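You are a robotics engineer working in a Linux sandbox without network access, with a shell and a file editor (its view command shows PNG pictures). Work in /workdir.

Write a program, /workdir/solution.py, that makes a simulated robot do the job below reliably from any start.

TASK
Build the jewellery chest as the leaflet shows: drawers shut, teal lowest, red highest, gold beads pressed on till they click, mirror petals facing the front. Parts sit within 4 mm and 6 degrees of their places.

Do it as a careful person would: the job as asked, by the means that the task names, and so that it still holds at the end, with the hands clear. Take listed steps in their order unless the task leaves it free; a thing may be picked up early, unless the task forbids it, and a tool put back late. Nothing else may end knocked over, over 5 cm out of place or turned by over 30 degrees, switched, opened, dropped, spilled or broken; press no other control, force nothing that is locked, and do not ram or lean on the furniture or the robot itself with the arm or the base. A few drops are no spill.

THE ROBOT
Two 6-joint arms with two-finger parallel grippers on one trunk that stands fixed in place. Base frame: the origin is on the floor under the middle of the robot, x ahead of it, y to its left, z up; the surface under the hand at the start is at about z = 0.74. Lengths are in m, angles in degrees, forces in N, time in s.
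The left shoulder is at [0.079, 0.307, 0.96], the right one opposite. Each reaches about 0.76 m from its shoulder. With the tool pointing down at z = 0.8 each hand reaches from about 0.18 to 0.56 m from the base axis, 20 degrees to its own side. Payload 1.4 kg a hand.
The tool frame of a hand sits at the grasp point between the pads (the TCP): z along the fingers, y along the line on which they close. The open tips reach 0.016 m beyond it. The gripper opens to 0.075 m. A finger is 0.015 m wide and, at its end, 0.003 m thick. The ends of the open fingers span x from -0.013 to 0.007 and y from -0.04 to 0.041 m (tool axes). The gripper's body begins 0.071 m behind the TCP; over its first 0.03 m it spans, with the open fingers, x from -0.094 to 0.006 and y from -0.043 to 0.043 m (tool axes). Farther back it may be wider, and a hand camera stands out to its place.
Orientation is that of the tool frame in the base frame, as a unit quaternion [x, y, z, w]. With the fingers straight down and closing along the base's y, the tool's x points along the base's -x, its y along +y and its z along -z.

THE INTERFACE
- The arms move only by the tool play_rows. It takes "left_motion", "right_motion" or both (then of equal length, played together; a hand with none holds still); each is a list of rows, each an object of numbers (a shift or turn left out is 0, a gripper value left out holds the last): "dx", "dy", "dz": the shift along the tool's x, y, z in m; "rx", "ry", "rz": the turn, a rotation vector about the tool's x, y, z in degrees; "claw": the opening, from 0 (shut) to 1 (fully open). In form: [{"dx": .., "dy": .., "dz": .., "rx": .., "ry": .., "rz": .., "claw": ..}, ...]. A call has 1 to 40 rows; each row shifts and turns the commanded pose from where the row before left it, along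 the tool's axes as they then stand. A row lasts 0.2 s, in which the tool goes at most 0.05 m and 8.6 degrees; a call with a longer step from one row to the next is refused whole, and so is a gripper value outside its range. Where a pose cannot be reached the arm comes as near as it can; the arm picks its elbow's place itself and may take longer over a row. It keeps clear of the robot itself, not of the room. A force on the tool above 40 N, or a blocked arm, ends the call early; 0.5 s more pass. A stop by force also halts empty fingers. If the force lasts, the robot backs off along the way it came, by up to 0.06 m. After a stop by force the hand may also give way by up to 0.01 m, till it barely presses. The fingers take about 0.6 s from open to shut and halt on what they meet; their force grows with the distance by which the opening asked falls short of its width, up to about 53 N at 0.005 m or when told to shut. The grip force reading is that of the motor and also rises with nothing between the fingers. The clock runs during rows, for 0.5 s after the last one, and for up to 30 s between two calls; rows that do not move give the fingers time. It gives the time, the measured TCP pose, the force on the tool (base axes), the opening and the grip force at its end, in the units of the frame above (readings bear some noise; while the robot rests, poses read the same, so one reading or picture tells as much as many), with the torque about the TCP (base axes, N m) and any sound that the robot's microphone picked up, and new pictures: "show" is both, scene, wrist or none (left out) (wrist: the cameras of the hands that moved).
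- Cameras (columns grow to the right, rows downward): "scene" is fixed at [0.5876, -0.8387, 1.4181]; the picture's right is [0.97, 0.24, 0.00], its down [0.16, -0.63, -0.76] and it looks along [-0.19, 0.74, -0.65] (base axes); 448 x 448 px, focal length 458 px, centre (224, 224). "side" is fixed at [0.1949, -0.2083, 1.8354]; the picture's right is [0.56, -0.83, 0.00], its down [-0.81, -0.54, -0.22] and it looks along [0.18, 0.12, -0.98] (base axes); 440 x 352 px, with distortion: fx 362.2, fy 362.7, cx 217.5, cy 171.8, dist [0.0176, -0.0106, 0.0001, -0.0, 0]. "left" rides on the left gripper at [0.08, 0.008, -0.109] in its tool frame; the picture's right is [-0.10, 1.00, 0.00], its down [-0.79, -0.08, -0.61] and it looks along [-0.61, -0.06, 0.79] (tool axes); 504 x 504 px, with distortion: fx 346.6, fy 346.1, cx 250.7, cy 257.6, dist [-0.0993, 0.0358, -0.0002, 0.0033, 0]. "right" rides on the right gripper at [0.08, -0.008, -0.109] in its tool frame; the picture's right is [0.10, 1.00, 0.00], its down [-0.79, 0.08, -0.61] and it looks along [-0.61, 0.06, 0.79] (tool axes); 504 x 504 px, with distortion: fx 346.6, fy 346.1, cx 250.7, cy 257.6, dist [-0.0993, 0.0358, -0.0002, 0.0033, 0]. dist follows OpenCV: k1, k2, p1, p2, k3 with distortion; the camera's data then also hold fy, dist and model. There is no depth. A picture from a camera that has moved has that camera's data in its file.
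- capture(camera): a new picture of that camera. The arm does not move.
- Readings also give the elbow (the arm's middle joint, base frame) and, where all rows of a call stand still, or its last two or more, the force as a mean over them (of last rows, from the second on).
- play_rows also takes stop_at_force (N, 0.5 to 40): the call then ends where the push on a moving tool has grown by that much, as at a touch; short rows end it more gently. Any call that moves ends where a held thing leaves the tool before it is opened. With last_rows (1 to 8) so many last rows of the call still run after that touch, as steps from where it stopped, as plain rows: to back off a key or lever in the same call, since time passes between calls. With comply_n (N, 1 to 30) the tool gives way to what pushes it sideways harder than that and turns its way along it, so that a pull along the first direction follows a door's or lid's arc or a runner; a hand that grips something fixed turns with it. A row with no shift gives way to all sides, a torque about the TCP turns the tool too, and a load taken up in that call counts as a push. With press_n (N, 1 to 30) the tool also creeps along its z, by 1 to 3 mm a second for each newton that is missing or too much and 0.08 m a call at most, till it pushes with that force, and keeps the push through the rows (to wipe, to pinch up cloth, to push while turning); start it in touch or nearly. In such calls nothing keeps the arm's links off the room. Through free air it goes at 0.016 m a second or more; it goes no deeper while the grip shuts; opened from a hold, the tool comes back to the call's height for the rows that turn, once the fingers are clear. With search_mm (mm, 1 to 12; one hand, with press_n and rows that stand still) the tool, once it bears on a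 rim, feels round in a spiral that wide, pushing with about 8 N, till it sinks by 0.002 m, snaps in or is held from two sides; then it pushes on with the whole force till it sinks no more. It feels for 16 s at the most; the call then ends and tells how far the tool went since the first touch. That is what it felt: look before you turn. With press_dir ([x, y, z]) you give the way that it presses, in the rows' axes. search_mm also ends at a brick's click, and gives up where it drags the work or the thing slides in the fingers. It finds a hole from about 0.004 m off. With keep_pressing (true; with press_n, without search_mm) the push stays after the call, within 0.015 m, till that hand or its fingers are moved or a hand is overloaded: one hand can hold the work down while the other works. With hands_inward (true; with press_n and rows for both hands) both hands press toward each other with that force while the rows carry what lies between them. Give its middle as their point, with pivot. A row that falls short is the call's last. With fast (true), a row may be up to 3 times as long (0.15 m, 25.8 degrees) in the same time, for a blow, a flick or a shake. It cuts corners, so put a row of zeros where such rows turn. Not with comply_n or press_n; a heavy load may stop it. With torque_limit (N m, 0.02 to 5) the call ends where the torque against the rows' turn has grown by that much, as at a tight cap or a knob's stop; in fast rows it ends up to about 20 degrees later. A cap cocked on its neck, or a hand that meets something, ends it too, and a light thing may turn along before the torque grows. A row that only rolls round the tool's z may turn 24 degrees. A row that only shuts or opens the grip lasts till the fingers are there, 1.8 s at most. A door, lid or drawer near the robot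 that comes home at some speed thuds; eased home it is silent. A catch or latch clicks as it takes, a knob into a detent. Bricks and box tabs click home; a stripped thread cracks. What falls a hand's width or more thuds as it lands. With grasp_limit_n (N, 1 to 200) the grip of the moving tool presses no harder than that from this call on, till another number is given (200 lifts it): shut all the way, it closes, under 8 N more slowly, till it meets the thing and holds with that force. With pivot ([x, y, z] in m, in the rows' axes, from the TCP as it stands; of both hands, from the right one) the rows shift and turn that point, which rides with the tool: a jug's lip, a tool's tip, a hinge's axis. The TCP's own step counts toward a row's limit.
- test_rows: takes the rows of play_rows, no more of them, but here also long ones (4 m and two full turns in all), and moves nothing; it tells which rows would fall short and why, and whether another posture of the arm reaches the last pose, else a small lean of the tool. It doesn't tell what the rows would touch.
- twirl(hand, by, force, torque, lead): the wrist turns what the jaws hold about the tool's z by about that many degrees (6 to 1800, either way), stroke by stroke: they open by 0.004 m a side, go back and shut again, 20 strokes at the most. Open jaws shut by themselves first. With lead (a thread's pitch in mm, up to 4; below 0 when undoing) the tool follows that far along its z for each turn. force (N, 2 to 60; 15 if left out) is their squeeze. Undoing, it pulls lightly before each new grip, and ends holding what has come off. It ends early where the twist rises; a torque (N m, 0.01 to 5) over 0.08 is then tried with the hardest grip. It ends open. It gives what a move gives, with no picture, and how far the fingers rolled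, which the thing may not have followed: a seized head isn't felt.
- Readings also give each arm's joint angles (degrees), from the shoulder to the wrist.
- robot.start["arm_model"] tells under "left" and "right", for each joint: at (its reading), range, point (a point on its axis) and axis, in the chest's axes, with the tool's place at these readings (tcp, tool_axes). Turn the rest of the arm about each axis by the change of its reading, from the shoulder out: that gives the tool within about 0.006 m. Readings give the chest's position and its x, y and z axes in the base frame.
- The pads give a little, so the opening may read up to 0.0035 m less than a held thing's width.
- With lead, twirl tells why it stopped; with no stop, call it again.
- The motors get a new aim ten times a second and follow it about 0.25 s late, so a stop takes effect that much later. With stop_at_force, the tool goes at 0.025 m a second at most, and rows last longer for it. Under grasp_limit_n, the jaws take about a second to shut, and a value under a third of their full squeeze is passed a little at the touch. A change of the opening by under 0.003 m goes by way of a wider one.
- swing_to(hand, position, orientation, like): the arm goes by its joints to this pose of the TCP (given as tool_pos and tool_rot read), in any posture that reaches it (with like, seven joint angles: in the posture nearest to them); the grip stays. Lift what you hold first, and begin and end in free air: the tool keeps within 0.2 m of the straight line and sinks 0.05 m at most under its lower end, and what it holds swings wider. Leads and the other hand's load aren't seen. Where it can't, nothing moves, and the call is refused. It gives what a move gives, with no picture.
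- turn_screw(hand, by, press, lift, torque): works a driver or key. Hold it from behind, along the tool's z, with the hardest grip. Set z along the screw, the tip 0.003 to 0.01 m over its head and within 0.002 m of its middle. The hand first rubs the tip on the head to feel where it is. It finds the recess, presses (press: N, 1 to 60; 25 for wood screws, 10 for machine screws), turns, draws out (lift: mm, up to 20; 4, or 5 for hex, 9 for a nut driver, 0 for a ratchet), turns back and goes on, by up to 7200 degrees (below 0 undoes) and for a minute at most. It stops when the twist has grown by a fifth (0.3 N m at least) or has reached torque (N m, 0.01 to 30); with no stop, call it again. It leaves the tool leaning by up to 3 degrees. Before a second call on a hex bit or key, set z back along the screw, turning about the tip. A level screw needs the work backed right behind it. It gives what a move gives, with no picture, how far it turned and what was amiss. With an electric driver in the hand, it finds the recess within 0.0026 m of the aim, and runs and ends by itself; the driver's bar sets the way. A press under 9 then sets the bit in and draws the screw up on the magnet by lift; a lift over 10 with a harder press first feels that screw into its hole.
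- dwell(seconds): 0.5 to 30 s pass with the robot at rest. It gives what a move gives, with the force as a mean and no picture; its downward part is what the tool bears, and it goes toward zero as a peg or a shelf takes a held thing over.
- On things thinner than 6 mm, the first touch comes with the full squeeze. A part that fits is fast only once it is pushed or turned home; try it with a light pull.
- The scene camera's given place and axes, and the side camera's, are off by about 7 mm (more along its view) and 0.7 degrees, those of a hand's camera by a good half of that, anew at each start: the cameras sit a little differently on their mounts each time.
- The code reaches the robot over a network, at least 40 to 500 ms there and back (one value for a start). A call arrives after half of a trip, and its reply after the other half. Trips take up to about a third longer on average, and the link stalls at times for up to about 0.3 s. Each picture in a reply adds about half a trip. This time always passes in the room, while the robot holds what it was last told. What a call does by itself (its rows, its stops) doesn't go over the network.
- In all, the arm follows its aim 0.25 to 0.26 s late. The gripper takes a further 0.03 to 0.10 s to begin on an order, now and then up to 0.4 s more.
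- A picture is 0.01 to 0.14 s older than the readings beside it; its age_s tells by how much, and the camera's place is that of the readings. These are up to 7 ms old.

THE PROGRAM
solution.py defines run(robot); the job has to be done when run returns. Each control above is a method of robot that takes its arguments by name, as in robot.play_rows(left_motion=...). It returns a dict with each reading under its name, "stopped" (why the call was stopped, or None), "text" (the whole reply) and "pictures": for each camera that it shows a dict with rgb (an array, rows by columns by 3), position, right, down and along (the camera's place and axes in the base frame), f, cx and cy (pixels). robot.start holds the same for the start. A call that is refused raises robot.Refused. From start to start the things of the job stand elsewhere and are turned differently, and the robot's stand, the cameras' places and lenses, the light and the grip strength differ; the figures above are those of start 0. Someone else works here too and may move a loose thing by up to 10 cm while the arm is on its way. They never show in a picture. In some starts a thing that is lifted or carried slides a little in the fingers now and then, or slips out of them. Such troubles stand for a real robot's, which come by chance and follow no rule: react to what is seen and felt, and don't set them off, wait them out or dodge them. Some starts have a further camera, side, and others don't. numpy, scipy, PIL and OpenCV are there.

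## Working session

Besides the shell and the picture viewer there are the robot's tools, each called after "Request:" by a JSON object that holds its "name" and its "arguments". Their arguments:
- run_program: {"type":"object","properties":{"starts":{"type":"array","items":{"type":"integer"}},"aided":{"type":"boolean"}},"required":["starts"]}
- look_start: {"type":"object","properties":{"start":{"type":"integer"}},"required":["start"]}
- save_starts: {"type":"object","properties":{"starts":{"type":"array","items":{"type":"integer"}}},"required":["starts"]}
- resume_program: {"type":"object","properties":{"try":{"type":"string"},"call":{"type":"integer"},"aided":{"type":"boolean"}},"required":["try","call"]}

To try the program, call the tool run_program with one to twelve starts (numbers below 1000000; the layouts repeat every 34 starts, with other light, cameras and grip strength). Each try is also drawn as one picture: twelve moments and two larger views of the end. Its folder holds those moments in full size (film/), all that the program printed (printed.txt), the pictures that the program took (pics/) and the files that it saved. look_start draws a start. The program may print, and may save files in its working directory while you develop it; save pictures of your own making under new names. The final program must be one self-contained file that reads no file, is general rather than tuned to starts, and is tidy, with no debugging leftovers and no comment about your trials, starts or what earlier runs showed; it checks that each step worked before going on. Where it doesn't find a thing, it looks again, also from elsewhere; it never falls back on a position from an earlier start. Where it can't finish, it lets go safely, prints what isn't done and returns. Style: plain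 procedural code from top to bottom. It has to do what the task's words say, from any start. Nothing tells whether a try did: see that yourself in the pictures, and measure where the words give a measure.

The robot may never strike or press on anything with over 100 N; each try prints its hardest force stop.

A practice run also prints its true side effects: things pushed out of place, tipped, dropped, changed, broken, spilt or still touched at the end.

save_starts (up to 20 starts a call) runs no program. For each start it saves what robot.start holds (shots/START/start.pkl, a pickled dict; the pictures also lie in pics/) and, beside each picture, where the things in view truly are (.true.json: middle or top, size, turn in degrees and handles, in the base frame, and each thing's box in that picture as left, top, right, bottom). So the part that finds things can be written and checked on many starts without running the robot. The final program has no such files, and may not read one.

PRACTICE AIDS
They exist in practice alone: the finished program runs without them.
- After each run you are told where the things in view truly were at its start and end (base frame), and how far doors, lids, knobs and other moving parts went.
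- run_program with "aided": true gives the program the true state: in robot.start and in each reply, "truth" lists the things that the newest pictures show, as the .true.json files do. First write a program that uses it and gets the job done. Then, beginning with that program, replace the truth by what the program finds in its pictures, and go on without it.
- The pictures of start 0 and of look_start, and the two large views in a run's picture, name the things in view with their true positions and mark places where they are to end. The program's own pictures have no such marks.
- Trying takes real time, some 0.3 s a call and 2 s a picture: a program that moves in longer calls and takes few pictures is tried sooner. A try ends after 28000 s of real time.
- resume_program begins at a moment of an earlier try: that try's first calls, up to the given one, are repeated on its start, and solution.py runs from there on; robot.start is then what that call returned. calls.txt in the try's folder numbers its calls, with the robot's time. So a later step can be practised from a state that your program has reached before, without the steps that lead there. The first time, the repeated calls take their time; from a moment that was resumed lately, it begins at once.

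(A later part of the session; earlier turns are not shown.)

```bash
cd /workdir && wc -l src/*.py && cat src/a_geom.py src/b_arm.py src/e_parts.py
```

```text
   84 src/a_geom.py
  121 src/b_arm.py
  119 src/c_view.py
  102 src/d_shape.py
   81 src/e_parts.py
  236 src/f_move.py
  130 src/g_look.py
   94 src/h_fit.py
   99 src/i_find.py
   36 src/j_survey.py
  159 src/k_plan.py
  236 src/l_act.py
   76 src/m_run.py
 1573 total
import numpy as np
import cv2
from scipy import ndimage
from scipy.spatial import ConvexHull
from scipy.spatial.transform import Rotation

# Lengths are in mm, angles in degrees, poses are 4 x 4 matrices.  The work frame is that of the
# project board: the origin lies on its surface under the middle of the plinth's jig, x points
# away from the robot and z up.

HANDS = ("left", "right")
OTHER = {"left": "right", "right": "left"}
X, Y, Z = np.eye(3)


# ---------------------------------------------------------------- poses (single or stacked)

def turn(vector):
    """Rotation matrix of a rotation vector."""
    vector = np.array(vector, float)
    return Rotation.from_rotvec(vector.reshape(-1, 3), degrees=True).as_matrix().reshape(vector.shape + (3,))


def turn_of(R):
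    """Rotation vector of a rotation matrix."""
    return Rotation.from_matrix(R[..., :3, :3].reshape(-1, 3, 3)).as_rotvec(degrees=True).reshape(R.shape[:-2] + (3,))


def pose(position=(0, 0, 0), R=np.eye(3)):
    position = np.asarray(position, float)
    T = np.zeros(np.broadcast_shapes(position.shape[:-1], R.shape[:-2]) + (4, 4))
    T[..., :3, :3], T[..., :3, 3], T[..., 3, 3] = R, position, 1
    return T


def inverse(T):
    return np.linalg.inv(T)


def apply(T, points):
    points = np.asarray(points, float)
    return points @ T[..., :3, :3].swapaxes(-1, -2) + (T[..., :3, 3] if T.ndim == 2 else T[..., None, :3, 3])


def shifted(T, shift):
    return pose(T[..., :3, 3] + shift, T[..., :3, :3])


def nudged(T, step):
    """T shifted by step[:3] and turned about its own origin by step[3:], in the outer axes."""
    step = np.asarray(step, float)
    return pose(T[..., :3, 3] + step[..., :3], turn(step[..., 3:]) @ T[..., :3, :3])


def difference(A, B):
    """The step that nudges B to A."""
    return np.concatenate([A[..., :3, 3] - B[..., :3, 3],
                           turn_of(A[..., :3, :3] @ B[..., :3, :3].swapaxes(-1, -2))], -1)


def length(vector):
    return np.linalg.norm(vector, axis=-1)


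def unit(vector):
    return vector / length(vector)[..., None]


def cross(a, b):
    """Cross product along the last axis; much quicker than numpy's for small arrays."""
    return a[..., [1, 2, 0]] * b[..., [2, 0, 1]] - a[..., [2, 0, 1]] * b[..., [1, 2, 0]]


def tool_pose(position, yaw=0.0, pitch=0.0, roll=0.0):
    """Fingers down, pitched away from the hand camera, then turned about the vertical."""
    return pose(position, turn(Z * yaw) @ turn(-Y * pitch) @ turn(X * roll) @ np.diag([-1.0, 1, -1]))


def part_pose(position, yaw=0.0):
    return pose(position, turn(Z * yaw))


def yaw_of(T):
    return float(np.degrees(np.arctan2(T[1, 0], T[0, 0])))


# ---------------------------------------------------------------- the arms and their errors

# Joint angles count from the posture with the upper arm upright and the forearm and the fingers
# pointing ahead.  LINKS leads from each joint to the next in that posture, and last to the TCP.
AXES = np.array([Z, Y, Y, Y, Z, X])
LINKS = np.array([[20, 0, 0], [0, 0, 264], [245, 0, 60], [74, 0, 0], [0, 0, 0], [166.3, 0, -44]])
TOOL = turn(Y * 90)
# The elbow is kept well bent: nearly straight, it is not where its reading says.
LIMITS = np.array([[-140, 140], [-88, 118], [-54, 85], [-88, 88], [-88, 88], [-118, 118]])
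STRAIGHT_ELBOW = -76.2

# What is learnt about an arm from its camera's pictures, with its spread before the first one:
# joint offsets, sag per N m, place and tilt of the arm's base, and the camera's seat on the hand.
OFFSET, SAG, BASE, SEAT = slice(0, 6), slice(6, 12), slice(12, 18), slice(18, 24)
USUAL_ERROR = np.r_[np.zeros(6), 0, 0.04, 0.08, 0.3, 1.0, 0, np.zeros(12)]
ERROR_SPREAD = np.r_[0.7, 0.8, 0.8, 3.5, 2, 3, 0.001, 0.04, 0.06, 0.3, 0.5, 0.001,
                     80, 100, 8, 0.5, 1.0, 1.5, 4, 4, 4, 0.4, 0.4, 0.4]


def new_arm(start, hand):
    chest = pose(1000 * np.array(start["chest position"]), np.array(start["chest axes"], float).T)
    foot = apply(chest, 1000 * np.array(start["arm_model"][hand]["point"][0]) * [1, 1, 0])
    reading = read_pose(start, hand)
    return {"name": hand, "foot": pose(foot, turn(turn_of(chest))), "board": np.eye(4),
            "camera": inverse(reading) @ given_pose(start["pictures"][hand]),
            "error": USUAL_ERROR.copy(), "usual": USUAL_ERROR.copy(), "doubt": np.diag(ERROR_SPREAD ** 2),
            "spread": ERROR_SPREAD.copy(), "sightings": []}


def read_pose(reply, hand):
    return pose(1000 * np.array(reply[hand + "_tool_pos"]), Rotation.from_quat(reply[hand + "_tool_rot"]).as_matrix())


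def given_pose(picture):
    axes = np.array([picture["right"], picture["down"], picture["along"]], float).T
    return pose(1000 * np.array(picture["position"], float), turn(turn_of(axes)))


def forward(base, q):
    """Tool pose at joint angles q, and the pose of each link with its origin in its joint."""
    turns, T, links = pose(R=turn(np.asarray(q)[..., None] * AXES)), base, []
    for i in range(6):
        links.append(T @ turns[..., i, :, :])
        T = links[-1] @ pose(LINKS[i])
    return T @ pose(R=TOOL), np.stack(links, -3)


def joints_for(base, T):
    """Joint angles for a tool pose.  Beyond reach the elbow's angle goes on past straight."""
    T = inverse(base) @ T @ pose(R=TOOL.T) @ pose(-LINKS[5])
    x, y, z = np.moveaxis(T[..., :3, 3], -1, 0)
    swivel = np.degrees(np.arctan2(y, x))
    R = turn(-swivel[..., None] * Z) @ T[..., :3, :3]
    dip, side = np.arctan2(-R[..., 2, 0], R[..., 0, 0]), np.arcsin(np.clip(R[..., 1, 0], -1, 1))
    roll = np.arctan2(-R[..., 1, 2], R[..., 1, 1])
    out, up = np.hypot(x, y) - LINKS[0, 0] - LINKS[3, 0] * np.cos(dip), z + LINKS[3, 0] * np.sin(dip)
    upper, fore = length(LINKS[1]), length(LINKS[2])
    cosine = (out ** 2 + up ** 2 - upper ** 2 - fore ** 2) / (2 * upper * fore)
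    bend = np.arccos(np.clip(cosine, -1, 1))
    shoulder = np.degrees(np.arctan2(out, up) - np.arctan2(fore * np.sin(bend), upper + fore * np.cos(bend)))
    elbow = np.degrees(bend) + STRAIGHT_ELBOW
    return np.stack([swivel, shoulder, elbow - 100 * np.maximum(cosine - 1, 0), np.degrees(dip) - shoulder - elbow,
                     np.degrees(side), np.degrees(roll)], -1)


def gravity_torques(q):
    tool, links = forward(np.eye(4), q)
    points, axes = links[..., :3, 3], (links[..., :3, :3] @ AXES[..., None])[..., 0]
    shares = np.array([[0, .5, .5, 0, 0, 0], [0, 0, .5, .5, 0, 0], [0, 0, 0, .3, .7, 0], [0, 0, 0, 0, 0, 1]])
    centres = np.concatenate([shares @ points, apply(tool, [[-40, 0, -90]])], -2)
    borne = np.triu(np.ones((6, 5)), -1) * 9.81 * np.array([1.3, 1.0, 0.4, 0.4, 0.6])
    return (axes * cross(borne @ centres - borne.sum(1)[:, None] * points, -Z)).sum(-1) / 1000


def true_base(arm):
    return inverse(arm["board"]) @ nudged(arm["foot"], arm["error"][BASE])


def bend_of(arm, q):
    """How far the joints truly are from their readings."""
    return arm["error"][OFFSET] + arm["error"][SAG] * gravity_torques(q)


def camera_seat(arm):
    return nudged(np.eye(4), arm["error"][SEAT]) @ arm["camera"]


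def twists(points, axes, at):
    """Shift of the point `at` and turn, per degree about each of the axes (as columns)."""
    return np.vstack([np.radians(cross(axes, at - points)).T, axes.T])


def true_camera(arm, q):
    """The camera's pose in the work frame at joint angles as read, and its slopes by the errors."""
    base = true_base(arm)
    tool, links = forward(base, q + bend_of(arm, q))
    camera = tool @ camera_seat(arm)
    by_joint = twists(links[:, :3, 3], (links[:, :3, :3] @ AXES[..., None])[..., 0], camera[:3, 3])
    outer = inverse(arm["board"])[:3, :3]
    by_base, by_seat = (np.hstack([np.vstack([R, 0 * R]), twists(T[None, :3, 3], R.T, camera[:3, 3])])
                        for T, R in ((base, outer), (tool, tool[:3, :3])))
    return camera, np.hstack([by_joint, by_joint * gravity_torques(q), by_base, by_seat])


def learn_errors(arm):
    """Fits the arm's errors to all sightings: camera poses found on the board, with their weights."""
    for _ in range(4):
        H = np.diag(arm["spread"] ** -2.0)
        g = H @ (arm["usual"] - arm["error"])
        for q, seen, weight in arm["sightings"]:
            camera, A = true_camera(arm, q)
            miss = difference(seen, camera)
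            trust = 1 / (1 + miss @ weight @ miss / 30) if len(arm["sightings"]) > 4 else 1
            H, g = H + trust * A.T @ weight @ A, g + trust * A.T @ weight @ miss
        step = np.linalg.solve(H, g)
        arm["error"] = arm["error"] + step
        if np.abs(step).max() < 0.2:
            break
    arm["doubt"] = np.linalg.inv(H)


# ---------------------------------------------------------------- the kit and the hands

def jig_shape():
    arms = (((53, 64), (41, 70)), ((35, 53), (59, 70)))
    return new_shape([("card", box(a * np.array(x), b * np.array(y), (0, 10))) for x, y in arms for a in (-1, 1) for b in (-1, 1)]
                     + [("card", box((2, 52), (122, 264), (0, 17))), ("card", box((-129, -97), (122, 264), (0, 13)))])


def plinth_shape():
    slots = [((-13.5, 16.5), (41.35, 46.65)), ((-13.5, 16.5), (-46.65, -41.35)), ((34.35, 39.65), (-15, 15))]
    return new_shape([("marble", box((-52, 52), (-58, 58), (0, 22)))], [("slot", box(x, y, (21.95, 22.05))) for x, y in slots])


def tab(half, root, tip):
    """A tab that tapers on all sides towards its tip."""
    return "card", np.vstack([box((-half, half), (-2.4, 2.4), (root, tip + 3 * np.sign(root - tip))),
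                              box((1.7 - half, half - 1.7), (-0.5, 0.5), (tip,))])


def panel_shape(half, runners):
    pieces = [("faced", box((-half, half), (-2.5, 2.5), (0, 108.5))), tab(14.5, 0, -15), tab(14.5, 108.5, 115.5)]
    return new_shape(pieces + [("card", box((-31, 31), (-9.5, -2.5), (z - 4, z))) for z in runners])


def top_shape():
    return new_shape([("marble", box((-47, 47), (-55, 55), (0, 11))), ("gold", box((9, 27), (-50, 50), (11, 22)))],
                     [("slot", box((15.25, 20.75), (y - 6.5, y + 6.5), (21.95, 22.05))) for y in (-36.5, 0, 36.5)])


def drawer_shape(colour):
    sides = [np.array([[x, side * y, z] for x, y in ((0, 37), (0, 40), (63, 40), (66.5, 37.5), (66.5, 37)) for z in (0.5, 30.5)])
             for side in (-1, 1)]
    peg = apply(pose((-5, 0, 16.5), turn(-Y * 90)), lathed([(3, 0), (3, 8), (2, 9.5)], 8))
    return new_shape([(colour, box((-5, 0), (-45, 45), (0, 33))), ("card", box((63.5, 66.5), (-37, 37), (0.5, 30.5))),
                      ("card", box((0, 63.5), (-37, 37), (0.5, 3.5))), ("card", peg)] + [("card", side) for side in sides])


def petal_shape(scale):
    outline = scale * np.array([(10, 0), (15, 2.5), (18.5, 6.5), (20.5, 12.5), (21.3, 20), (20.5, 31.5), (18, 41.5),
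                                (13.5, 51.5), (7, 61.5), (0.3, 69)])
    return new_shape([("faced", plate(outline, (-3, 2.5))), tab(6, 0, -10.5)])


def finger_pieces(side, gap=0):
    """From sections of (height, far side, thickness); the side towards the camera is straight."""
    sections = [np.array([[x, side * (y + gap / 2), z] for x in (far, 6.3) for y in (0, thick)])
                for z, far, thick in ((16, -5, 1.6), (-3, -20, 5), (-23, -36, 11), (-42, -58, 20), (-60, -88, 23))]
    return [("hand", np.vstack(pair)) for pair in zip(sections[:-1], sections[1:])]


SHAPES = {
    "jig": jig_shape(), "plinth": plinth_shape(), "side": panel_shape(38, (36, 72)), "back": panel_shape(40.5, ()),
    "top": top_shape(), "teal": drawer_shape("teal"), "purple": drawer_shape("purple"), "red": drawer_shape("red"),
    "bead": new_shape([("gold", lathed([(5.7, -7.5), (8, -4.5), (9, -1.5), (9, 1.5), (8, 4.5), (5.7, 7.5)]))], step=1.2),
    "tall": petal_shape(1.0), "short": petal_shape(0.66),
}
FINGERS = {side: new_shape(finger_pieces(side), step=3.5) for side in (-1, 1)}
PALM = new_shape([("hand", box((-94, 8), (-44, 44), (-82, -60))), ("hand", box((-78, -10), (-33, 33), (-200, -82)))], step=7)
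MOUNT = new_shape([("hand", box((-10, 76), (-13, 13), (-124, -112))), ("hand", box((76, 104), (-20, 20), (-130, -101)))], step=6)

FOREARM = new_shape([("hand", np.vstack([box((-35, 30), (-36, 36), (-35, 75)), box((215, 280), (-36, 36), (25, 95))]))], step=9)
WRIST = new_shape([("hand", box((0, 108), (-36, 36), (-35, 92)))], step=8)
TRUNK = new_shape([("hand", box((-200, 100), (-430, 430), (-300, -60))), ("hand", box((-200, 0), (-130, 130), (-60, 800)))]
                  + [("hand", box((-90, 90), (y - 90, y + 90), (-60, 30))) for y in (-300, 300)], step=100)
TABLE = new_shape([("card", box((-230, 500), (-700, 700), (-60, 0))),
                   ("card", np.vstack([box((122, 390), (-340, 340), (0,)), box((240, 330), (-340, 340), (262,))]))], step=100)

# Where the kit is laid out: kind, place and turn.  Each part is looked for before it is touched.
LAYOUT = {
    "jig": ("jig", (0, 0, 0), 0), "plinth": ("plinth", (0, 0, 0), 0),
    "first side panel": ("side", (27, 135, 17.5), 0), "second side panel": ("side", (27, 193, 17.5), 0),
    "back panel": ("back", (27, 251, 17.5), 0),
    "tall petal": ("tall", (-113, 135, 13), 0), "first short petal": ("short", (-113, 193, 13), 0),
    "second short petal": ("short", (-113, 251, 13), 0),
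    "teal drawer": ("teal", (-128, -165, 0), 0), "purple drawer": ("purple", (2, -165, 0), 0), "red drawer": ("red", (2, -295, 0), 0),
}
# The parts that lie about freely, and where the search for them begins.
STREWN = {"top": ("top", (-60, 370, 0), 0), "first bead": ("bead", (-108, -265, 7.5), 0),
          "second bead": ("bead", (-108, -315, 7.5), 0), "third bead": ("bead", (-108, -365, 7.5), 0)}
```

```bash
cd /workdir && cat src/f_move.py src/g_look.py
```

```text
# ---------------------------------------------------------------- the state of the work

def new_world(robot):
    """A part's pose is in the work frame, or in the tool frame of the hand that holds it.

    A part that is "known" is kept clear of; it is "sure" once it has been seen there."""
    world = {"robot": robot, "chance": np.random.default_rng(0), "arms": {hand: new_arm(robot.start, hand) for hand in HANDS},
             "parts": {name: {"kind": kind, "shape": SHAPES[kind], "pose": part_pose(place, yaw), "holder": None,
                              "known": name in LAYOUT, "sure": name in ("jig", "plinth")} for name, (kind, place, yaw) in {**LAYOUT, **STREWN}.items()}}
    note(world, robot.start)
    for arm in world["arms"].values():
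        arm.update(aim=arm["q"], bias=np.zeros(6), local=np.eye(4), board=pose((500, 0, 748)))
    return world


def note(world, reply):
    world["reply"] = reply
    for hand, arm in world["arms"].items():
        arm["q"], arm["gap"] = joints_for(arm["foot"], read_pose(reply, hand)), 1000 * reply[hand + "_finger_gap"]
    return reply


def tool_at(arm, q=None):
    """The tool's true pose in the work frame at joint angles as read, by default the present ones."""
    q = arm["q"] if q is None else q
    return forward(arm["local"] @ true_base(arm), q + bend_of(arm, q))[0]


def joints_to(arm, T):
    """The joint readings at which the tool truly is at T."""
    q = joints_for(arm["local"] @ true_base(arm), T)
    return q - bend_of(arm, q - bend_of(arm, q))


def joint_margin(arm, q):
    """Degrees to the nearest joint limit, by the readings or truly."""
    return np.min([np.minimum(each - LIMITS[:, 0], LIMITS[:, 1] - each).min(-1) for each in (q, q + bend_of(arm, q))], 0)


def pose_of(world, name):
    part = world["parts"][name]
    return part["pose"] if part["holder"] is None else tool_at(world["arms"][part["holder"]]) @ part["pose"]


def held_by(world, hand):
    return [name for name, part in world["parts"].items() if part["holder"] == hand]


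def part_bodies(world, but=()):
    return [(part["shape"], pose_of(world, name)) for name, part in world["parts"].items() if part["known"] and name not in but]


def between_arms(world):
    return np.mean([true_base(arm)[:3, 3] for arm in world["arms"].values()], 0)


def obstacles(world, but=()):
    return [(TABLE, np.eye(4)), (TRUNK, pose(between_arms(world)))] + part_bodies(world, but)


def hand_bodies(T, gap):
    return [(PALM, T)] + [(FINGERS[side], T @ pose(Y * side * gap / 2)) for side in (-1, 1)] + [(MOUNT, T)]


def arm_bodies(arm, q=None, gap=None, as_read=False):
    q = arm["q"] if q is None else q
    tool, links = forward(arm["foot"], q) if as_read else forward(arm["local"] @ true_base(arm), q + bend_of(arm, q))
    return hand_bodies(tool, arm["gap"] if gap is None else gap) + [(FOREARM, links[..., 2, :, :]), (WRIST, links[..., 3, :, :])]


def skin_of(bodies, stride=1):
    return np.concatenate([apply(T, shape["skin"][::stride]) for shape, T in bodies], -2)


def room(arm, q, gap, bodies, load=(), enough=30, stride=1):
    """How clear of the bodies the arm and its load stay, for each of these postures; a stride makes it a quick guess."""
    own = arm_bodies(arm, q, gap)
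    tool, corners = own[0][1], np.vstack([apply(T, shape["corners"]) for shape, T in bodies])[::stride]
    return np.minimum(clearance(skin_of(own + [(shape, tool @ T) for shape, T in load], stride), bodies, enough).min(-1),
                      clearance(apply(inverse(tool), corners), hand_bodies(np.eye(4), gap) + list(load), enough).min(-1))


def leeway(arm, q, other, other_q, enough=30, stride=1):
    """How far these postures are from where the robot's own guard, going by the readings, parts the arms."""
    own, others = arm_bodies(arm, q, as_read=True), arm_bodies(other, other_q, as_read=True)
    return np.minimum(clearance(skin_of(own, stride), others[4:], enough + 15).min(-1),
                      clearance(skin_of(own[4:], stride), others[:3], enough + 15).min(-1)) - 15


def free_room(world, hand, q, gap, **fineness):
    """How clear of everything, the other arm included, this arm and what it holds stay."""
    arm, other, held = world["arms"][hand], world["arms"][OTHER[hand]], held_by(world, hand)
    load = [(world["parts"][name]["shape"], world["parts"][name]["pose"]) for name in held]
    return np.minimum(room(arm, q, gap, obstacles(world, held) + arm_bodies(other), load, **fineness),
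                      leeway(arm, q, other, other["q"], **fineness))


# ---------------------------------------------------------------- moving

# By this much each joint's command has to lead before the joint follows.  An arm's "aim" is its
# command in joint angles, and its "bias" the lead that it needs besides, against its weight.
FRICTION = np.array([0.2, 0.5, 0.6, 0.6, 0.4, 0.4])


def paced(arm, corners, speed):
    """Joint angles row by row along a path in joint space, easing in and out; speed in mm a row, for all legs or for each."""
    dense = np.vstack([np.linspace(a, b, 12, endpoint=False) for a, b in zip(corners[:-1], corners[1:])] + [corners[-1]])
    poses = forward(arm["foot"], dense)[0]
    steps = difference(poses[1:], poses[:-1])
    spans = np.maximum(length(steps[:, :3]), 5.5 * length(steps[:, 3:])).reshape(-1, 12)
    rows = np.r_[0, np.cumsum(spans / np.reshape(speed, (-1, 1)) + 1e-9)]
    count = int(np.ceil(rows[-1])) + (2 if rows[-1] > 2 else 0)
    shares = np.cumsum(np.minimum(np.minimum(np.arange(count), np.arange(count)[::-1]) + 1, 3))
    return np.stack([np.interp(shares / shares[-1] * rows[-1], rows, column) for column in dense.T], 1)


def play(world, hand, aims, claw=None, **options):
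    """Commands these joint angles, one a row.  Tells whether all rows were played."""
    arm = world["arms"][hand]
    for first in range(0, len(aims), 40):
        chunk = np.array(aims[first:first + 40])
        poses = forward(arm["foot"], np.vstack([arm["aim"], chunk]))[0]
        rows = [dict(zip(("dx", "dy", "dz", "rx", "ry", "rz"), map(float, np.r_[step[:3, 3] / 1000, turn_of(step)])))
                for step in inverse(poses[:-1]) @ poses[1:]]
        if claw is not None:
            rows[0]["claw"] = float(np.clip(claw / 75, 0, 1))
        reply = note(world, world["robot"].play_rows(**{hand + "_motion": rows}, **options))
        if reply["stopped"] or "short by" in reply["text"]:
            arm["aim"], arm["stray"] = arm["q"] + (0 if "measured one" in reply["text"] else arm["bias"]), True
            return False
        arm["aim"] = chunk[-1]
    return True


def set_claw(world, hand, gap):
    play(world, hand, [world["arms"][hand]["aim"]] * 3, gap)


def resync(world, hand):
    """Sets the commanded pose anew to where the hand is; for free air only."""
    arm = world["arms"][hand]
    T = forward(arm["foot"], arm["q"])[0]
    arm["aim"], arm["stray"] = arm["q"], False
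    note(world, world["robot"].swing_to(hand=hand, position=(T[:3, 3] / 1000).tolist(), like=world["reply"][hand + "_joint angles"],
                                        orientation=Rotation.from_matrix(T[:3, :3]).as_quat().tolist()))


def glide(world, hand, T, speed=10):
    """Moves the tool straight to T, leading each joint by its friction."""
    arm = world["arms"][hand]
    way = joints_to(arm, nudged(tool_at(arm), np.linspace(0, 1, 7)[:, None] * difference(T, tool_at(arm))))
    lead = arm["bias"] + FRICTION * np.clip(np.diff(way, axis=0) / 0.02, -1, 1)
    return play(world, hand, paced(arm, np.vstack([arm["aim"], way[0] + lead[0], way[1:] + lead]), speed))


def stroke(world, hand, T, way, back, beyond=0.0):
    """Draws back from T and comes forward along the way, so that each joint stops from a known side."""
    arm = world["arms"][hand]
    start, end = joints_to(arm, shifted(T, np.outer([-back, beyond], way)))
    lead = FRICTION * np.where(end - start > -0.02, 1, -1)
    drawn = paced(arm, np.array([arm["aim"], start + arm["bias"] - 1.8 * lead]), 14)
    forth = np.linspace(start, end, 2 + int((back + beyond) / 6)) + arm["bias"] + lead
    return play(world, hand, np.vstack([drawn, drawn[-1], forth]))


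def arrive(world, hand, T, way, back, within):
    """Strokes up to T until the tool stops that near it, learning the arm's bias meanwhile.  Backs off if blocked."""
    arm = world["arms"][hand]
    for gain in (1.0, 0.7, 0.6, 0.5, 0.5):
        if not stroke(world, hand, T, way, back):
            return False
        miss = difference(tool_at(arm), T)
        if length(miss[:3]) > 13:
            glide(world, hand, shifted(tool_at(arm), -back * way))
            return False
        close = length(miss[:3]) < within and length(miss[3:]) < 0.8
        arm["bias"] = arm["bias"] + (0.5 if close else gain) * np.clip(joints_to(arm, T) - arm["q"], -2, 2)
        if close:
            break
    return length(miss[:3]) < 2 * within + 1


def within_limits(q):
    return np.clip(q, LIMITS[:, 0] + 5, LIMITS[:, 1] - 5)


def way_out(world, hand, q, gap):
    """Postures that lead from this one, in short steps, away from what is near."""
    arm, way, spare = world["arms"][hand], [q], free_room(world, hand, q[None], gap, enough=70, stride=2)[0]
    while spare < 55 and len(way) < 8:
        shifts = max(20, 0.8 * spare) * unit(world["chance"].normal(size=(30, 3)) + 0.3 * Z)
        tried = within_limits(joints_to(arm, shifted(tool_at(arm, way[-1]), shifts)))
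        found = free_room(world, hand, tried, gap, enough=70, stride=3)
        best = np.argmax(found + 0.15 * shifts[:, 2])
        if found[best] < spare - 3:
            break
        way, spare = way + [tried[best]], found[best]
    return np.array(way)


def detour(world, hand, ends, gap):
    """Corners of a way between two postures that keeps well clear of things."""
    out, back = (way_out(world, hand, q, gap) for q in ends)
    sizes = np.linspace(0, 40, 36)
    swerves = sizes[:, None] * (world["chance"].normal(size=(36, 6)) * (0.3, 0.5, 0.6, 0.6, 0.3, 0.3) + (0, -0.8, 0.2, 0.4, 0, 0))
    middles = within_limits(np.linspace(out[-1], back[-1], 6)[[1, 4], None] + swerves)
    ways = np.vstack([np.linspace(out[-1], middles[0], 6)[1:], np.linspace(*middles, 10)[1:-1], np.linspace(middles[1], back[-1], 6)[:-1]])
    best = np.argmax(free_room(world, hand, ways, gap, enough=55, stride=7).min(0) - sizes / 3)
    return np.vstack([out, middles[:, best], back[::-1]])


def travel(world, hand, goal, claw=None):
    """Takes the arm through free air to these joint angles, the more slowly the nearer it comes to things."""
    arm = world["arms"][hand]
    gap, ends = max(arm["gap"], claw or 0), np.array([arm["q"], goal])
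    for wanted, growth in ((45, 0.3), (30, 0.1), (25, 0.05), (18, 0), (12, 0)):
        way = np.vstack([ends[0], paced(arm, ends if wanted > 40 else detour(world, hand, ends, gap), 14)])
        spare = free_room(world, hand, way, gap, enough=75, stride=2)
        from_ends = length(tool_at(arm, way)[:, None, :3, 3] - tool_at(arm, ends)[:, :3, 3])
        if (spare > np.minimum(wanted, (spare[[0, -1]] - 4 + growth * from_ends).min(1))).all():
            break
    else:
        return False
    if arm["stray"] and spare[0] > 15:
        resync(world, hand)
    arm["local"] = np.eye(4)
    speed = np.clip(ndimage.minimum_filter1d(spare, 3)[1:] / 1.7 - 2, 6, 42)
    rows = paced(arm, np.vstack([arm["aim"], way[1:] + arm["bias"]]), speed)
    return play(world, hand, np.vstack([rows, rows[-1]]), claw)


def park(world, hand):
    rest = np.array([20 if hand == "left" else -20, -15, 0, 75, 0, 0.0])
    return np.abs(world["arms"][hand]["q"] - rest).max() < 4 or travel(world, hand, rest)


# ---------------------------------------------------------------- looking

LOCAL_DOUBT = np.diag([0.8, 0.8, 0.5, 0.1, 0.1, 0.15]) ** 2


def add_tones(world, view, ground):
    """How like each of the kit's colours each pixel is, judged against the colour of the board."""
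    if ground is not None:
        world[view["camera"] + " ground"] = ground
    tone = view["log"] - world.get(view["camera"] + " ground", np.median(view["log"], (0, 1))).astype(np.float32)
    light, warm, green = tone.mean(2), tone[..., 0] - tone[..., 2], tone[..., 1] - tone[..., ::2].mean(2)
    plain = ramp(np.abs(green - 0.03), 0.17, 0.11)
    card, grey = plain * ramp(warm, 0.28, 0.42), plain * ramp(light + 2.5 * warm, 0.12, 0.32) * ramp(warm, 0.42, 0.28)
    view["like"] = {"card": card, "marble": grey, "faced": card + grey,
                    "white": ramp(light, 0.15, 0.4) * ramp(warm, 0.5, 0.35),
                    "gold": ramp(warm, 0.65, 0.82) * ramp(green, 0.08, 0.17),
                    "teal": ramp(green - warm, 0.18, 0.32) * ramp(green, 0.05, 0.11),
                    "purple": ramp(green, -0.09, -0.18) * ramp(warm, 0.35, 0.2),
                    "red": ramp(green, -0.1, -0.2) * ramp(warm, 0.25, 0.4)}


def ramp(values, low, high):
    return np.clip((values - low) / (high - low), 0, 1)


def silhouette(view, bodies):
    """A picture that is 1 where the bodies show."""
    image = np.zeros(view["rgb"].shape[:2], np.float32)
    for shape, T in bodies:
        for piece in shape["pieces"]:
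            corners = apply(T, piece)
            if ((corners - view["pose"][:3, 3]) @ view["pose"][:3, 2]).min() > 5:
                outline = cv2.convexHull(np.rint(8 * pixels_of(view, corners).clip(-3000, 3000)).astype(np.int32))
                cv2.fillConvexPoly(image, outline, 1, shift=3)
    return image


def whole_squares(view, spread):
    """The shift of the camera by whole squares that puts the plinth and its jig where they show."""
    white, wood = view["like"]["white"], view["like"]["card"]
    plinth, jig = (SHAPES[name]["faces"][SHAPES[name]["faces"][:, 1, 2] > 0.9, 0] for name in ("plinth", "jig"))
    around = np.array([[x, y, 0] for x in range(-95, 100, 6) for y in range(-100, 101, 6) if abs(x + 3) > 78 or abs(y) > 80], float)
    reach = np.arange(-np.ceil(3 * spread / GRID), np.ceil(3 * spread / GRID) + 1) * GRID
    shifts = np.array([[x, y, 0] for x in reach for y in reach])
    free = 1 - silhouette(view, view["hand"])
    scores = np.zeros(len(shifts))
    for points, image in ((plinth, white), (jig[np.abs(jig[:, 1]) < 80], wood), (around, 1 - np.maximum(white, wood))):
        pixels = pixels_of(view, points - shifts[:, None])
        seen = in_picture(view, pixels) * sample(free, pixels)
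        scores += (seen * (2 * sample(image, pixels) - 1)).mean(1)
    second, best = np.argsort(scores)[-2:]
    return shifts[best] if scores[best] > 0.8 and scores[best] > scores[second] + 0.3 else None


def place_view(world, view, T):
    """Takes T for the camera's pose, and with that for the pose of its hand."""
    arm = world["arms"][view["camera"]]
    arm["local"] = T @ inverse(true_camera(arm, arm["q"])[0])
    view.update(pose=T, hand=hand_bodies(tool_at(arm), arm["gap"])[:3])


def screens_in(world, view, but=()):
    return view["hand"] + arm_bodies(world["arms"][OTHER[view["camera"]]]) + part_bodies(world, but)


def look(world, hand):
    """A picture from this hand, placed by the board's grid; what that shows corrects the arm's model."""
    arm = world["arms"][hand]
    view = new_view(world["robot"].capture(camera=hand)["pictures"][hand])
    camera, A = true_camera(arm, arm["q"])
    view.update(camera=hand, placed=False, doubt=A @ arm["doubt"] @ A.T + LOCAL_DOUBT)
    place_view(world, view, arm["local"] @ camera)
    spread = np.sqrt(np.diag(view["doubt"]))
    pixels, normals = pale_lines(view)
    rays, eye = rays_of(view, pixels) @ view["pose"][:3, :3].T, view["pose"][:3, 3]
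    spots = eye + rays * eye[2] / np.maximum(-rays[:, 2:], 0.01)
    keep = (np.abs(spots[:, :2] - (-48, 0)) < (155, 405) + 2 * spread[:2]).all(1)
    keep[keep] = ~hidden(spots[keep], eye, screens_in(world, view) if spread[:2].max() < 10 else view["hand"], 1.0)
    pixels, normals = pixels[keep], normals[keep]
    found = grid_fit(view, pixels, normals, view["pose"], (max(2, spread[2]), max(0.4, spread[3:].max())))
    add_tones(world, view, np.median(sample(view["log"], pixels + 3.5 * normals), 0) if found else None)
    if found and spread[:2].max() > 4:
        place_view(world, view, found[0])
        shift = whole_squares(view, spread[:2].max())
        found = None if shift is None else (shifted(found[0], shift), found[1])
        place_view(world, view, camera)
    if found:
        seen, weight = found[0], found[1] / 4 + 1e-6 * np.eye(6)
        view["miss"] = miss = difference(seen, camera)
        if miss @ np.linalg.solve(np.linalg.inv(weight) + view["doubt"], miss) < 120:
            arm["sightings"].append((arm["q"], seen, np.linalg.inv(np.linalg.inv(weight) + LOCAL_DOUBT)))
            learn_errors(arm)
            view.update(placed=True, doubt=np.linalg.inv(weight + np.linalg.inv(view["doubt"])))
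            place_view(world, view, nudged(camera, view["doubt"] @ weight @ miss))
    return view


def viewpoint(world, hand, targets, heading=None, steep=55, distance=190, but=(), wanted=22, athwart=np.zeros(3)):
    """Joint angles from which this hand's camera sees the points, as nearly as wished, looking athwart a direction."""
    arm, targets = world["arms"][hand], np.atleast_2d(np.asarray(targets, float))
    middle, base = targets.mean(0), true_base(arm)[:3, 3]
    natural = np.degrees(np.arctan2(middle[1] - base[1], middle[0] - base[0]))
    azimuth, elevation, far, aside, above = world["chance"].uniform((-110, 0, 0, -25, 0), (110, 88, 0.8, 25, 26), (6000, 5)).T
    azimuth, towards = natural + azimuth, (turn((natural + azimuth)[:, None] * Z) @ turn(elevation[:, None] * Y))[..., 0]
    tools = pose(R=turn((azimuth + aside)[:, None] * Z) @ turn((elevation - above - 52)[:, None] * Y) @ tool_pose((0, 0, 0))[:3, :3])
    eyes = middle - distance * np.exp(far)[:, None] * towards
    tools = shifted(tools, eyes - (tools @ arm["camera"])[:, :3, 3])
    q, seen = joints_to(arm, tools), apply(inverse(tools @ arm["camera"]), targets)
    across, down = np.moveaxis(seen[..., :2] / seen[..., 2:], -1, 0)
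    in_view = (np.abs(across) < np.where(down < -0.13, 0.68, 0.24)) & (down > -0.68) & (down < 0.4)
    cost = (abs(azimuth - (natural if heading is None else heading)) / 40 + abs(elevation - steep) / 25 + 4 * far + abs(above - 14) / 30
            + 4 * (towards @ athwart) ** 2 + 8 * (1 - in_view.mean(1)) + np.maximum(12 - joint_margin(arm, q), 0) / 8)
    usable = np.nonzero(joint_margin(arm, q) > 2)[0]
    usable, screens = usable[np.argsort(cost[usable])][:800], part_bodies(world, but) + arm_bodies(world["arms"][OTHER[hand]])
    best = np.inf, None
    for batch in np.split(usable, range(100, len(usable), 100)):
        if len(batch) == 0 or cost[batch[0]] > best[0] - 1:
            break
        for i in batch[free_room(world, hand, q[batch], 75, enough=wanted + 5, stride=7) > wanted + 2][:30]:
            total = cost[i] + 8 * (in_view[i] & hidden(targets, eyes[i], screens, -0.5)).mean() if cost[i] < best[0] else np.inf
            if total < best[0] and free_room(world, hand, q[[i]], 75)[0] > wanted:
                best = total, q[i]
    return best[1]


def look_at(world, hand, targets, **wishes):
    goal = viewpoint(world, hand, targets, **wishes)
    return look(world, hand) if goal is not None and travel(world, hand, goal, claw=75) else None
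```

```bash
cd /workdir && cat src/k_plan.py src/m_run.py
```

```text
# ---------------------------------------------------------------- choosing grasps

BACK_OFF = pose(-Z * 45)
# The hand as a few balls, (x, z, radius) in the tool frame, for a first guess at whether two hands fit.
HAND_BALLS = np.array([(0, 9, 8), (-6, -5, 14), (-15, -25, 23), (-28, -48, 34), (-66, -68, 40), (-20, -72, 40),
                       (-44, -125, 42), (-44, -185, 48), (45, -118, 16), (90, -115, 24)], float)


def pinches_of(kind):
    """Places to pinch a part: point, closing axis, width, the spot (x, z) of the pads that meets the point, cost."""
    if kind in ("side", "back"):
        spots = [(0, 95, 0), (-24, 95, 0.5), (24, 95, 0.5), (-24, 52, 0.5), (24, 52, 0.5), (-24, 14, 1), (24, 14, 1), (0, 12, 1)]
        tabs = [((0, 0, 112), X, 29, (x, 8), 9) for x in (4.5, 5.5, 6.5)] + [((0, 0, -7), X, 29, (0.5, 14.5), 9)]
        return [((x, 0, z), Y, 5, (0.5, 0), cost) for x, z, cost in spots] + tabs
    if kind == "top":
        rim = [(-35, -30), (-35, 0), (-35, 30), (-20, -43), (-20, 43)]
        return ([((18, y, 17), X, 18, (0.5, depth), abs(y) / 40) for y in (-30, 0, 30) for depth in (11, 13)]
                + [((x, y, 5.5), Z, 11, (0.5, 2), 1 + abs(y) / 40) for x, y in rim])
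    if kind == "bead":
        return [((0, 0, 0), Y, 18, (x, 11.7), abs(x - 0.5) / 3) for x in (-2.2, 0.5, 3.3)]
    if kind in ("tall", "short"):
        height = SHAPES[kind]["high"][2]
        return ([((0, 0, z * height), Y, 5.5, (0.5, 4), cost) for z, cost in ((0.2, 1), (0.45, 0), (0.7, 0.5))]
                + [((0, 0, z * height), X, width * height, (0.5, 8), cost) for z, width, cost in ((0.29, 0.617, 9), (0.52, 0.585, 10))])
    return [((-10, 0, 16.5), Y, 6, (-4.5, 11.5), 0)] + [((18, side * 38.5, 24), Y, 3, (0.5, 10), 4) for side in (-1, 1)]


def grasps_for(world, kind):
    """Tool poses on a part, with their widths and costs: its pinches at every angle that it leaves free."""
    if kind + " grasps" not in world:
        grasps, step = [], 5 if kind in ("bead", "teal", "purple", "red") else 15
        for point, axis, width, (x, z), cost in pinches_of(kind):
            for y in (axis, -axis):
                for along in turn(np.arange(0, 360, step)[:, None] * axis) @ np.roll(axis, 1):
                    G = pose(point, np.c_[cross(y, along), y, along]) @ pose((-x, 0, -z))
                    hands = hand_bodies(G, width + 5) + hand_bodies(G, width + 26)[1:3] + hand_bodies(G @ pose(-Z * 12), width + 26)[1:3]
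                    if (step > 5 or along[2] < -0.45) and distance_to(SHAPES[kind], skin_of(hands)).min() > 0.8:
                        grasps.append((G, width, cost))
        world[kind + " grasps"] = [np.array(column, float) for column in zip(*grasps)]
    return world[kind + " grasps"]


def spins_of(kind):
    """The turns that leave a part as it is."""
    return pose(R=turn(np.arange(0, 360, {"bead": 15, "back": 180}.get(kind, 360))[:, None] * Z))


def posture_cost(arm, q):
    margin = joint_margin(arm, q).min(0)
    return np.where(margin > 1.5, np.maximum(14 - margin, 0) / 4, np.inf)


def crowding(spare):
    """The cost of having so little room."""
    return np.where(spare > 1.5, np.maximum(7 - spare, 0) ** 2 / 2, np.inf)


def opening_at(arm, q, width, bodies):
    """How wide the fingers are best opened around a part of this width in these postures, and the room left then."""
    spare = [room(arm, q, width + extra, bodies).min() for extra in (22, 14, 8)]
    best = np.argmax(np.minimum(spare, (6, 4.5, 3)) + (0.2, 0.1, 0))
    return width + (22, 14, 8)[best], spare[best]


def meeting(world, name, giver, held, taken, widths):
    """Joint angles for giver and taker at which the part can change from the one grasp to the other."""
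    one, two, chance, count = world["arms"][giver], world["arms"][OTHER[giver]], world["chance"], 1500
    yaw = chance.uniform(-30, 110, count) * (1 if giver == "right" else -1)
    R = (turn(yaw[:, None] * Z) @ turn(chance.uniform(0, 110, (count, 1)) * -Y) @ tool_pose((0, 0, 0))[:3, :3]
         @ turn(chance.uniform(-115, 115, (count, 1)) * Z))
    giving = pose(between_arms(world) + chance.uniform((230, -90, -70), (390, 90, 60), (count, 3)), R)
    taking = giving @ inverse(held) @ taken
    q, p = (joints_to(arm, np.stack([T, T @ BACK_OFF])) for arm, T in ((one, giving), (two, taking)))
    cost = posture_cost(one, q) + posture_cost(two, p) + length(q[0] - one["q"]) / 100 + np.abs(p[0, :, 5]) / 100
    cost += np.maximum(np.abs(p[1, :, 0]) - 60, 0) / 10
    bodies, load = obstacles(world, [name]), [(world["parts"][name]["shape"], inverse(held))]
    for i in [i for i in np.argsort(cost)[:25] if cost[i] < 6]:
        if min(room(two, p[:, i], widths[1] + 26, arm_bodies(one, q[0, i], widths[0])).min(),
               room(one, q[:, i], widths[0] + 22, arm_bodies(two, p[0, i], widths[1])).min()) < 7:
            return None
        if min(leeway(two, p[:, i], one, q[0, i]).min(), room(one, q[:, i], widths[0] + 22, bodies, load).min() - 15,
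               room(two, p[:, i], widths[1] + 26, bodies).min() - 15) > 10:
            return q[0, i], p[1, i]
    return None


def cheapest_chain(starts, swaps, ends):
    """The (hand, grasp) steps, with up to two changes of hand, that cost least in all."""
    best = np.inf, None
    for hand in HANDS:
        value, came = starts[hand], []
        for _ in range(3):
            total = value + ends[hand]
            if total.min() < best[0]:
                chain = [(hand, total.argmin())]
                for origin in came[::-1]:
                    chain.insert(0, (OTHER[chain[0][0]], origin[chain[0][1]]))
                best = total.min(), chain
            through = value[:, None] + swaps[hand]
            value, came, hand = through.min(0), came + [through.argmin(0)], OTHER[hand]
    return best[1]


def plan(world, name, goal, way, entry):
    """How the part gets from where it is to the goal: a list of steps, each with a hand and its grasp.

    The first step has the part's pose to pick it at, later ones a meeting, the last one the goal as turned."""
    part, arms = world["parts"][name], world["arms"]
    (grasps, widths, costs), spins, bodies = grasps_for(world, part["kind"]), spins_of(part["kind"]), obstacles(world, [name])
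    if part["holder"]:
        grasps = np.concatenate([grasps, inverse(part["pose"])[None]])
        widths, costs = np.r_[widths, arms[part["holder"]]["gap"]], np.r_[costs, 0]
    poses = {"pick": pose_of(world, name) @ spins, "put": goal @ spins}
    lever = length(cross(grasps[:, :3, 3] - part["shape"]["faces"][:, 0].mean(0), way @ goal[:3, :3]))
    joints, cost, guessed = {}, {}, {}
    for end, clear in (("pick", 30 * Z), ("put", -(entry + 25) * way)):
        T = poses[end][:, None] @ grasps
        outline = np.array([np.vstack([apply(P, shape["corners"]) for shape, P in hand_bodies(np.eye(4), width + 8)]) for width in widths])
        guessed[end] = crowding(clearance(apply(T, outline), bodies, 8).min(-1))
        for hand in HANDS:
            joints[end, hand] = joints_to(arms[hand], np.stack([T, T @ BACK_OFF, shifted(T, clear)]))
            cost[end, hand] = guessed[end] + posture_cost(arms[hand], joints[end, hand]) + costs / 2
            cost[end, hand] += (1 + T[..., 2, 2]) / 2 + (lever / 20 if end == "put" else 0)
            if end == "pick" and part["holder"]:
                cost[end, hand] = np.where((np.arange(len(grasps)) == len(grasps) - 1) & (hand == part["holder"]), 0, np.inf)[None]
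    balls = apply(grasps, HAND_BALLS[:, :2] @ [X, Z]).astype(np.float32)
    apart = np.min([length(balls[:, None, k] - balls[None, :, m]) - HAND_BALLS[k, 2] - HAND_BALLS[m, 2]
                    for k in range(len(HAND_BALLS)) for m in range(len(HAND_BALLS))], 0)
    swaps = {hand: np.where(apart > 6, 4 + np.maximum(30 - apart, 0) / 10 + costs / 2, np.inf) for hand in HANDS}
    checked = {}
    for _ in range(600):
        chain = cheapest_chain({hand: cost["pick", hand].min(0) for hand in HANDS}, swaps, {hand: cost["put", hand].min(0) for hand in HANDS})
        if chain is None:
            break
        steps = [{"hand": hand, "grasp": grasps[i], "width": widths[i]} for hand, i in chain]
        for end, k in (("put", -1), ("pick", 0))[:1 if part["holder"] else 2]:
            hand, i = chain[k]
            spin = cost[end, hand][:, i].argmin()
            if (end, hand, spin, i) not in checked:
                q = joints[end, hand][:, spin, i]
                opening, spare = opening_at(arms[hand], q[:2], widths[i], bodies)
                spare = min(spare, room(arms[hand], q[::2], widths[i], bodies).min())
                cost[end, hand][spin, i] += max(crowding(spare) - guessed[end][spin, i], 0) + (widths[i] + 22 - opening) / 7
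                checked[end, hand, spin, i] = True
                break
            steps[k][end] = poses[end][spin]
        else:
            for step, (hand, i), (_, j) in zip(steps[1:], chain, chain[1:]):
                if (hand, i, j) not in checked:
                    checked[hand, i, j] = meeting(world, name, hand, grasps[i], grasps[j], widths[[i, j]])
                step["meeting"] = checked[hand, i, j]
                if step["meeting"] is None:
                    swaps[hand][i, j] = np.inf
                    break
            else:
                return steps
    return None


# ---------------------------------------------------------------- the leaflet's steps

TRIES = 5


def new_job(goal, way, entry, mouth, on, play=(1, 1, 0.3, 0.2, 0.2, 1), short=-1.0, most=10, push=None):
    """The part enters the mouth along the way, and is home at the goal after `entry` mm."""
    return {"goal": goal, "way": way, "entry": entry, "mouth": np.array(mouth, float), "on": on, "play": play,
            "short": short, "most": most, "push": push}


def leaflet():
    walls = ["plinth", "first side panel", "second side panel", "back panel"]
    jobs = {"first side panel": new_job(part_pose((1.5, 44, 22)), -Z, 15, (1.5, 44, 22), walls[:1]),
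            "second side panel": new_job(part_pose((1.5, -44, 22), 180), -Z, 15, (1.5, -44, 22), walls[:2]),
            "back panel": new_job(part_pose((37, 0, 22), -90), -Z, 15, (37, 0, 22), walls[:3]),
            "top": new_job(part_pose((0, 0, 130.5)), -Z, 7, (0, 0, 137.5), walls)}
    for k, colour in enumerate(("teal", "purple", "red")):
        jobs[colour + " drawer"] = new_job(part_pose((-36.5, 0, 22 + 36 * k)), X, 66.5, (-36.5, 0, 38 + 36 * k), walls + ["top"], short=15, push=((-5, 0, 16.5), 18))
    for k, (name, colour) in enumerate((("first", "teal"), ("second", "purple"), ("third", "red"))):
        jobs[name + " bead"] = new_job(pose((-49, 0, 38.5 + 36 * k), turn(-90 * Y)), X, 9.5, (-51, 0, 38.5 + 36 * k), [colour + " drawer"],
                                       play=(1.5, 1.2, 0.6, 0.5, 0.5, 1), short=1, most=90, push=((0, 0, 7.5), 0))
    for name, y in (("first short petal", -36.5), ("second short petal", 36.5), ("tall petal", 0)):
        jobs[name] = new_job(part_pose((18, y, 152.5), -90), -Z, 10.5, (18, y, 152.5), ["top"])
    return jobs


def seat(world, name, job, goal):
    """Checks that a part that was let go is home, and presses it on where it isn't."""
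    part = world["parts"][name]
    for _ in range(4):
        if not inspect(world, name, job):
            return False
        miss = difference(goal, part["pose"])
        if length(cross(miss[:3], job["way"])) > 3.5 or (length(miss[3:]) > 4.5 and part["kind"] != "bead"):
            return False
        if miss[:3] @ job["way"] < 1.5:
            part["pose"] = goal
            return True
        if not (job["push"] and press(world, name, job)):
            return False
    return False


def mount(world, name, job):
    part = world["parts"][name]
    for _ in range(TRIES):
        if not (still_held(world, name) or part["sure"] or find(world, name)):
            return False
        steps = plan(world, name, shifted(job["goal"], -max(job["short"], 0) * job["way"]), job["way"], job["entry"] - max(job["short"], 0))
        if steps is None:
            return False
        if not (part["holder"] or pick(world, name, steps[0])) or not all(hand_over(world, name, step) for step in steps[1:]):
            continue
        goal = pose(job["goal"][:3, 3], steps[-1]["put"][:3, :3])
        if put(world, name, job, goal) and seat(world, name, job, goal):
            return True
    return False


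def run(robot):
    world = new_world(robot)
    if not survey(world):
        print("Not done: the board was not found.")
        return
    for name in [*STREWN, *leaflet()]:
        if not world["parts"][name]["sure"]:
            find(world, name)
    for name, job in leaflet().items():
        if not mount(world, name, job):
            print("Not done:", name)
            break
    for hand in HANDS:
        park(world, hand)
```

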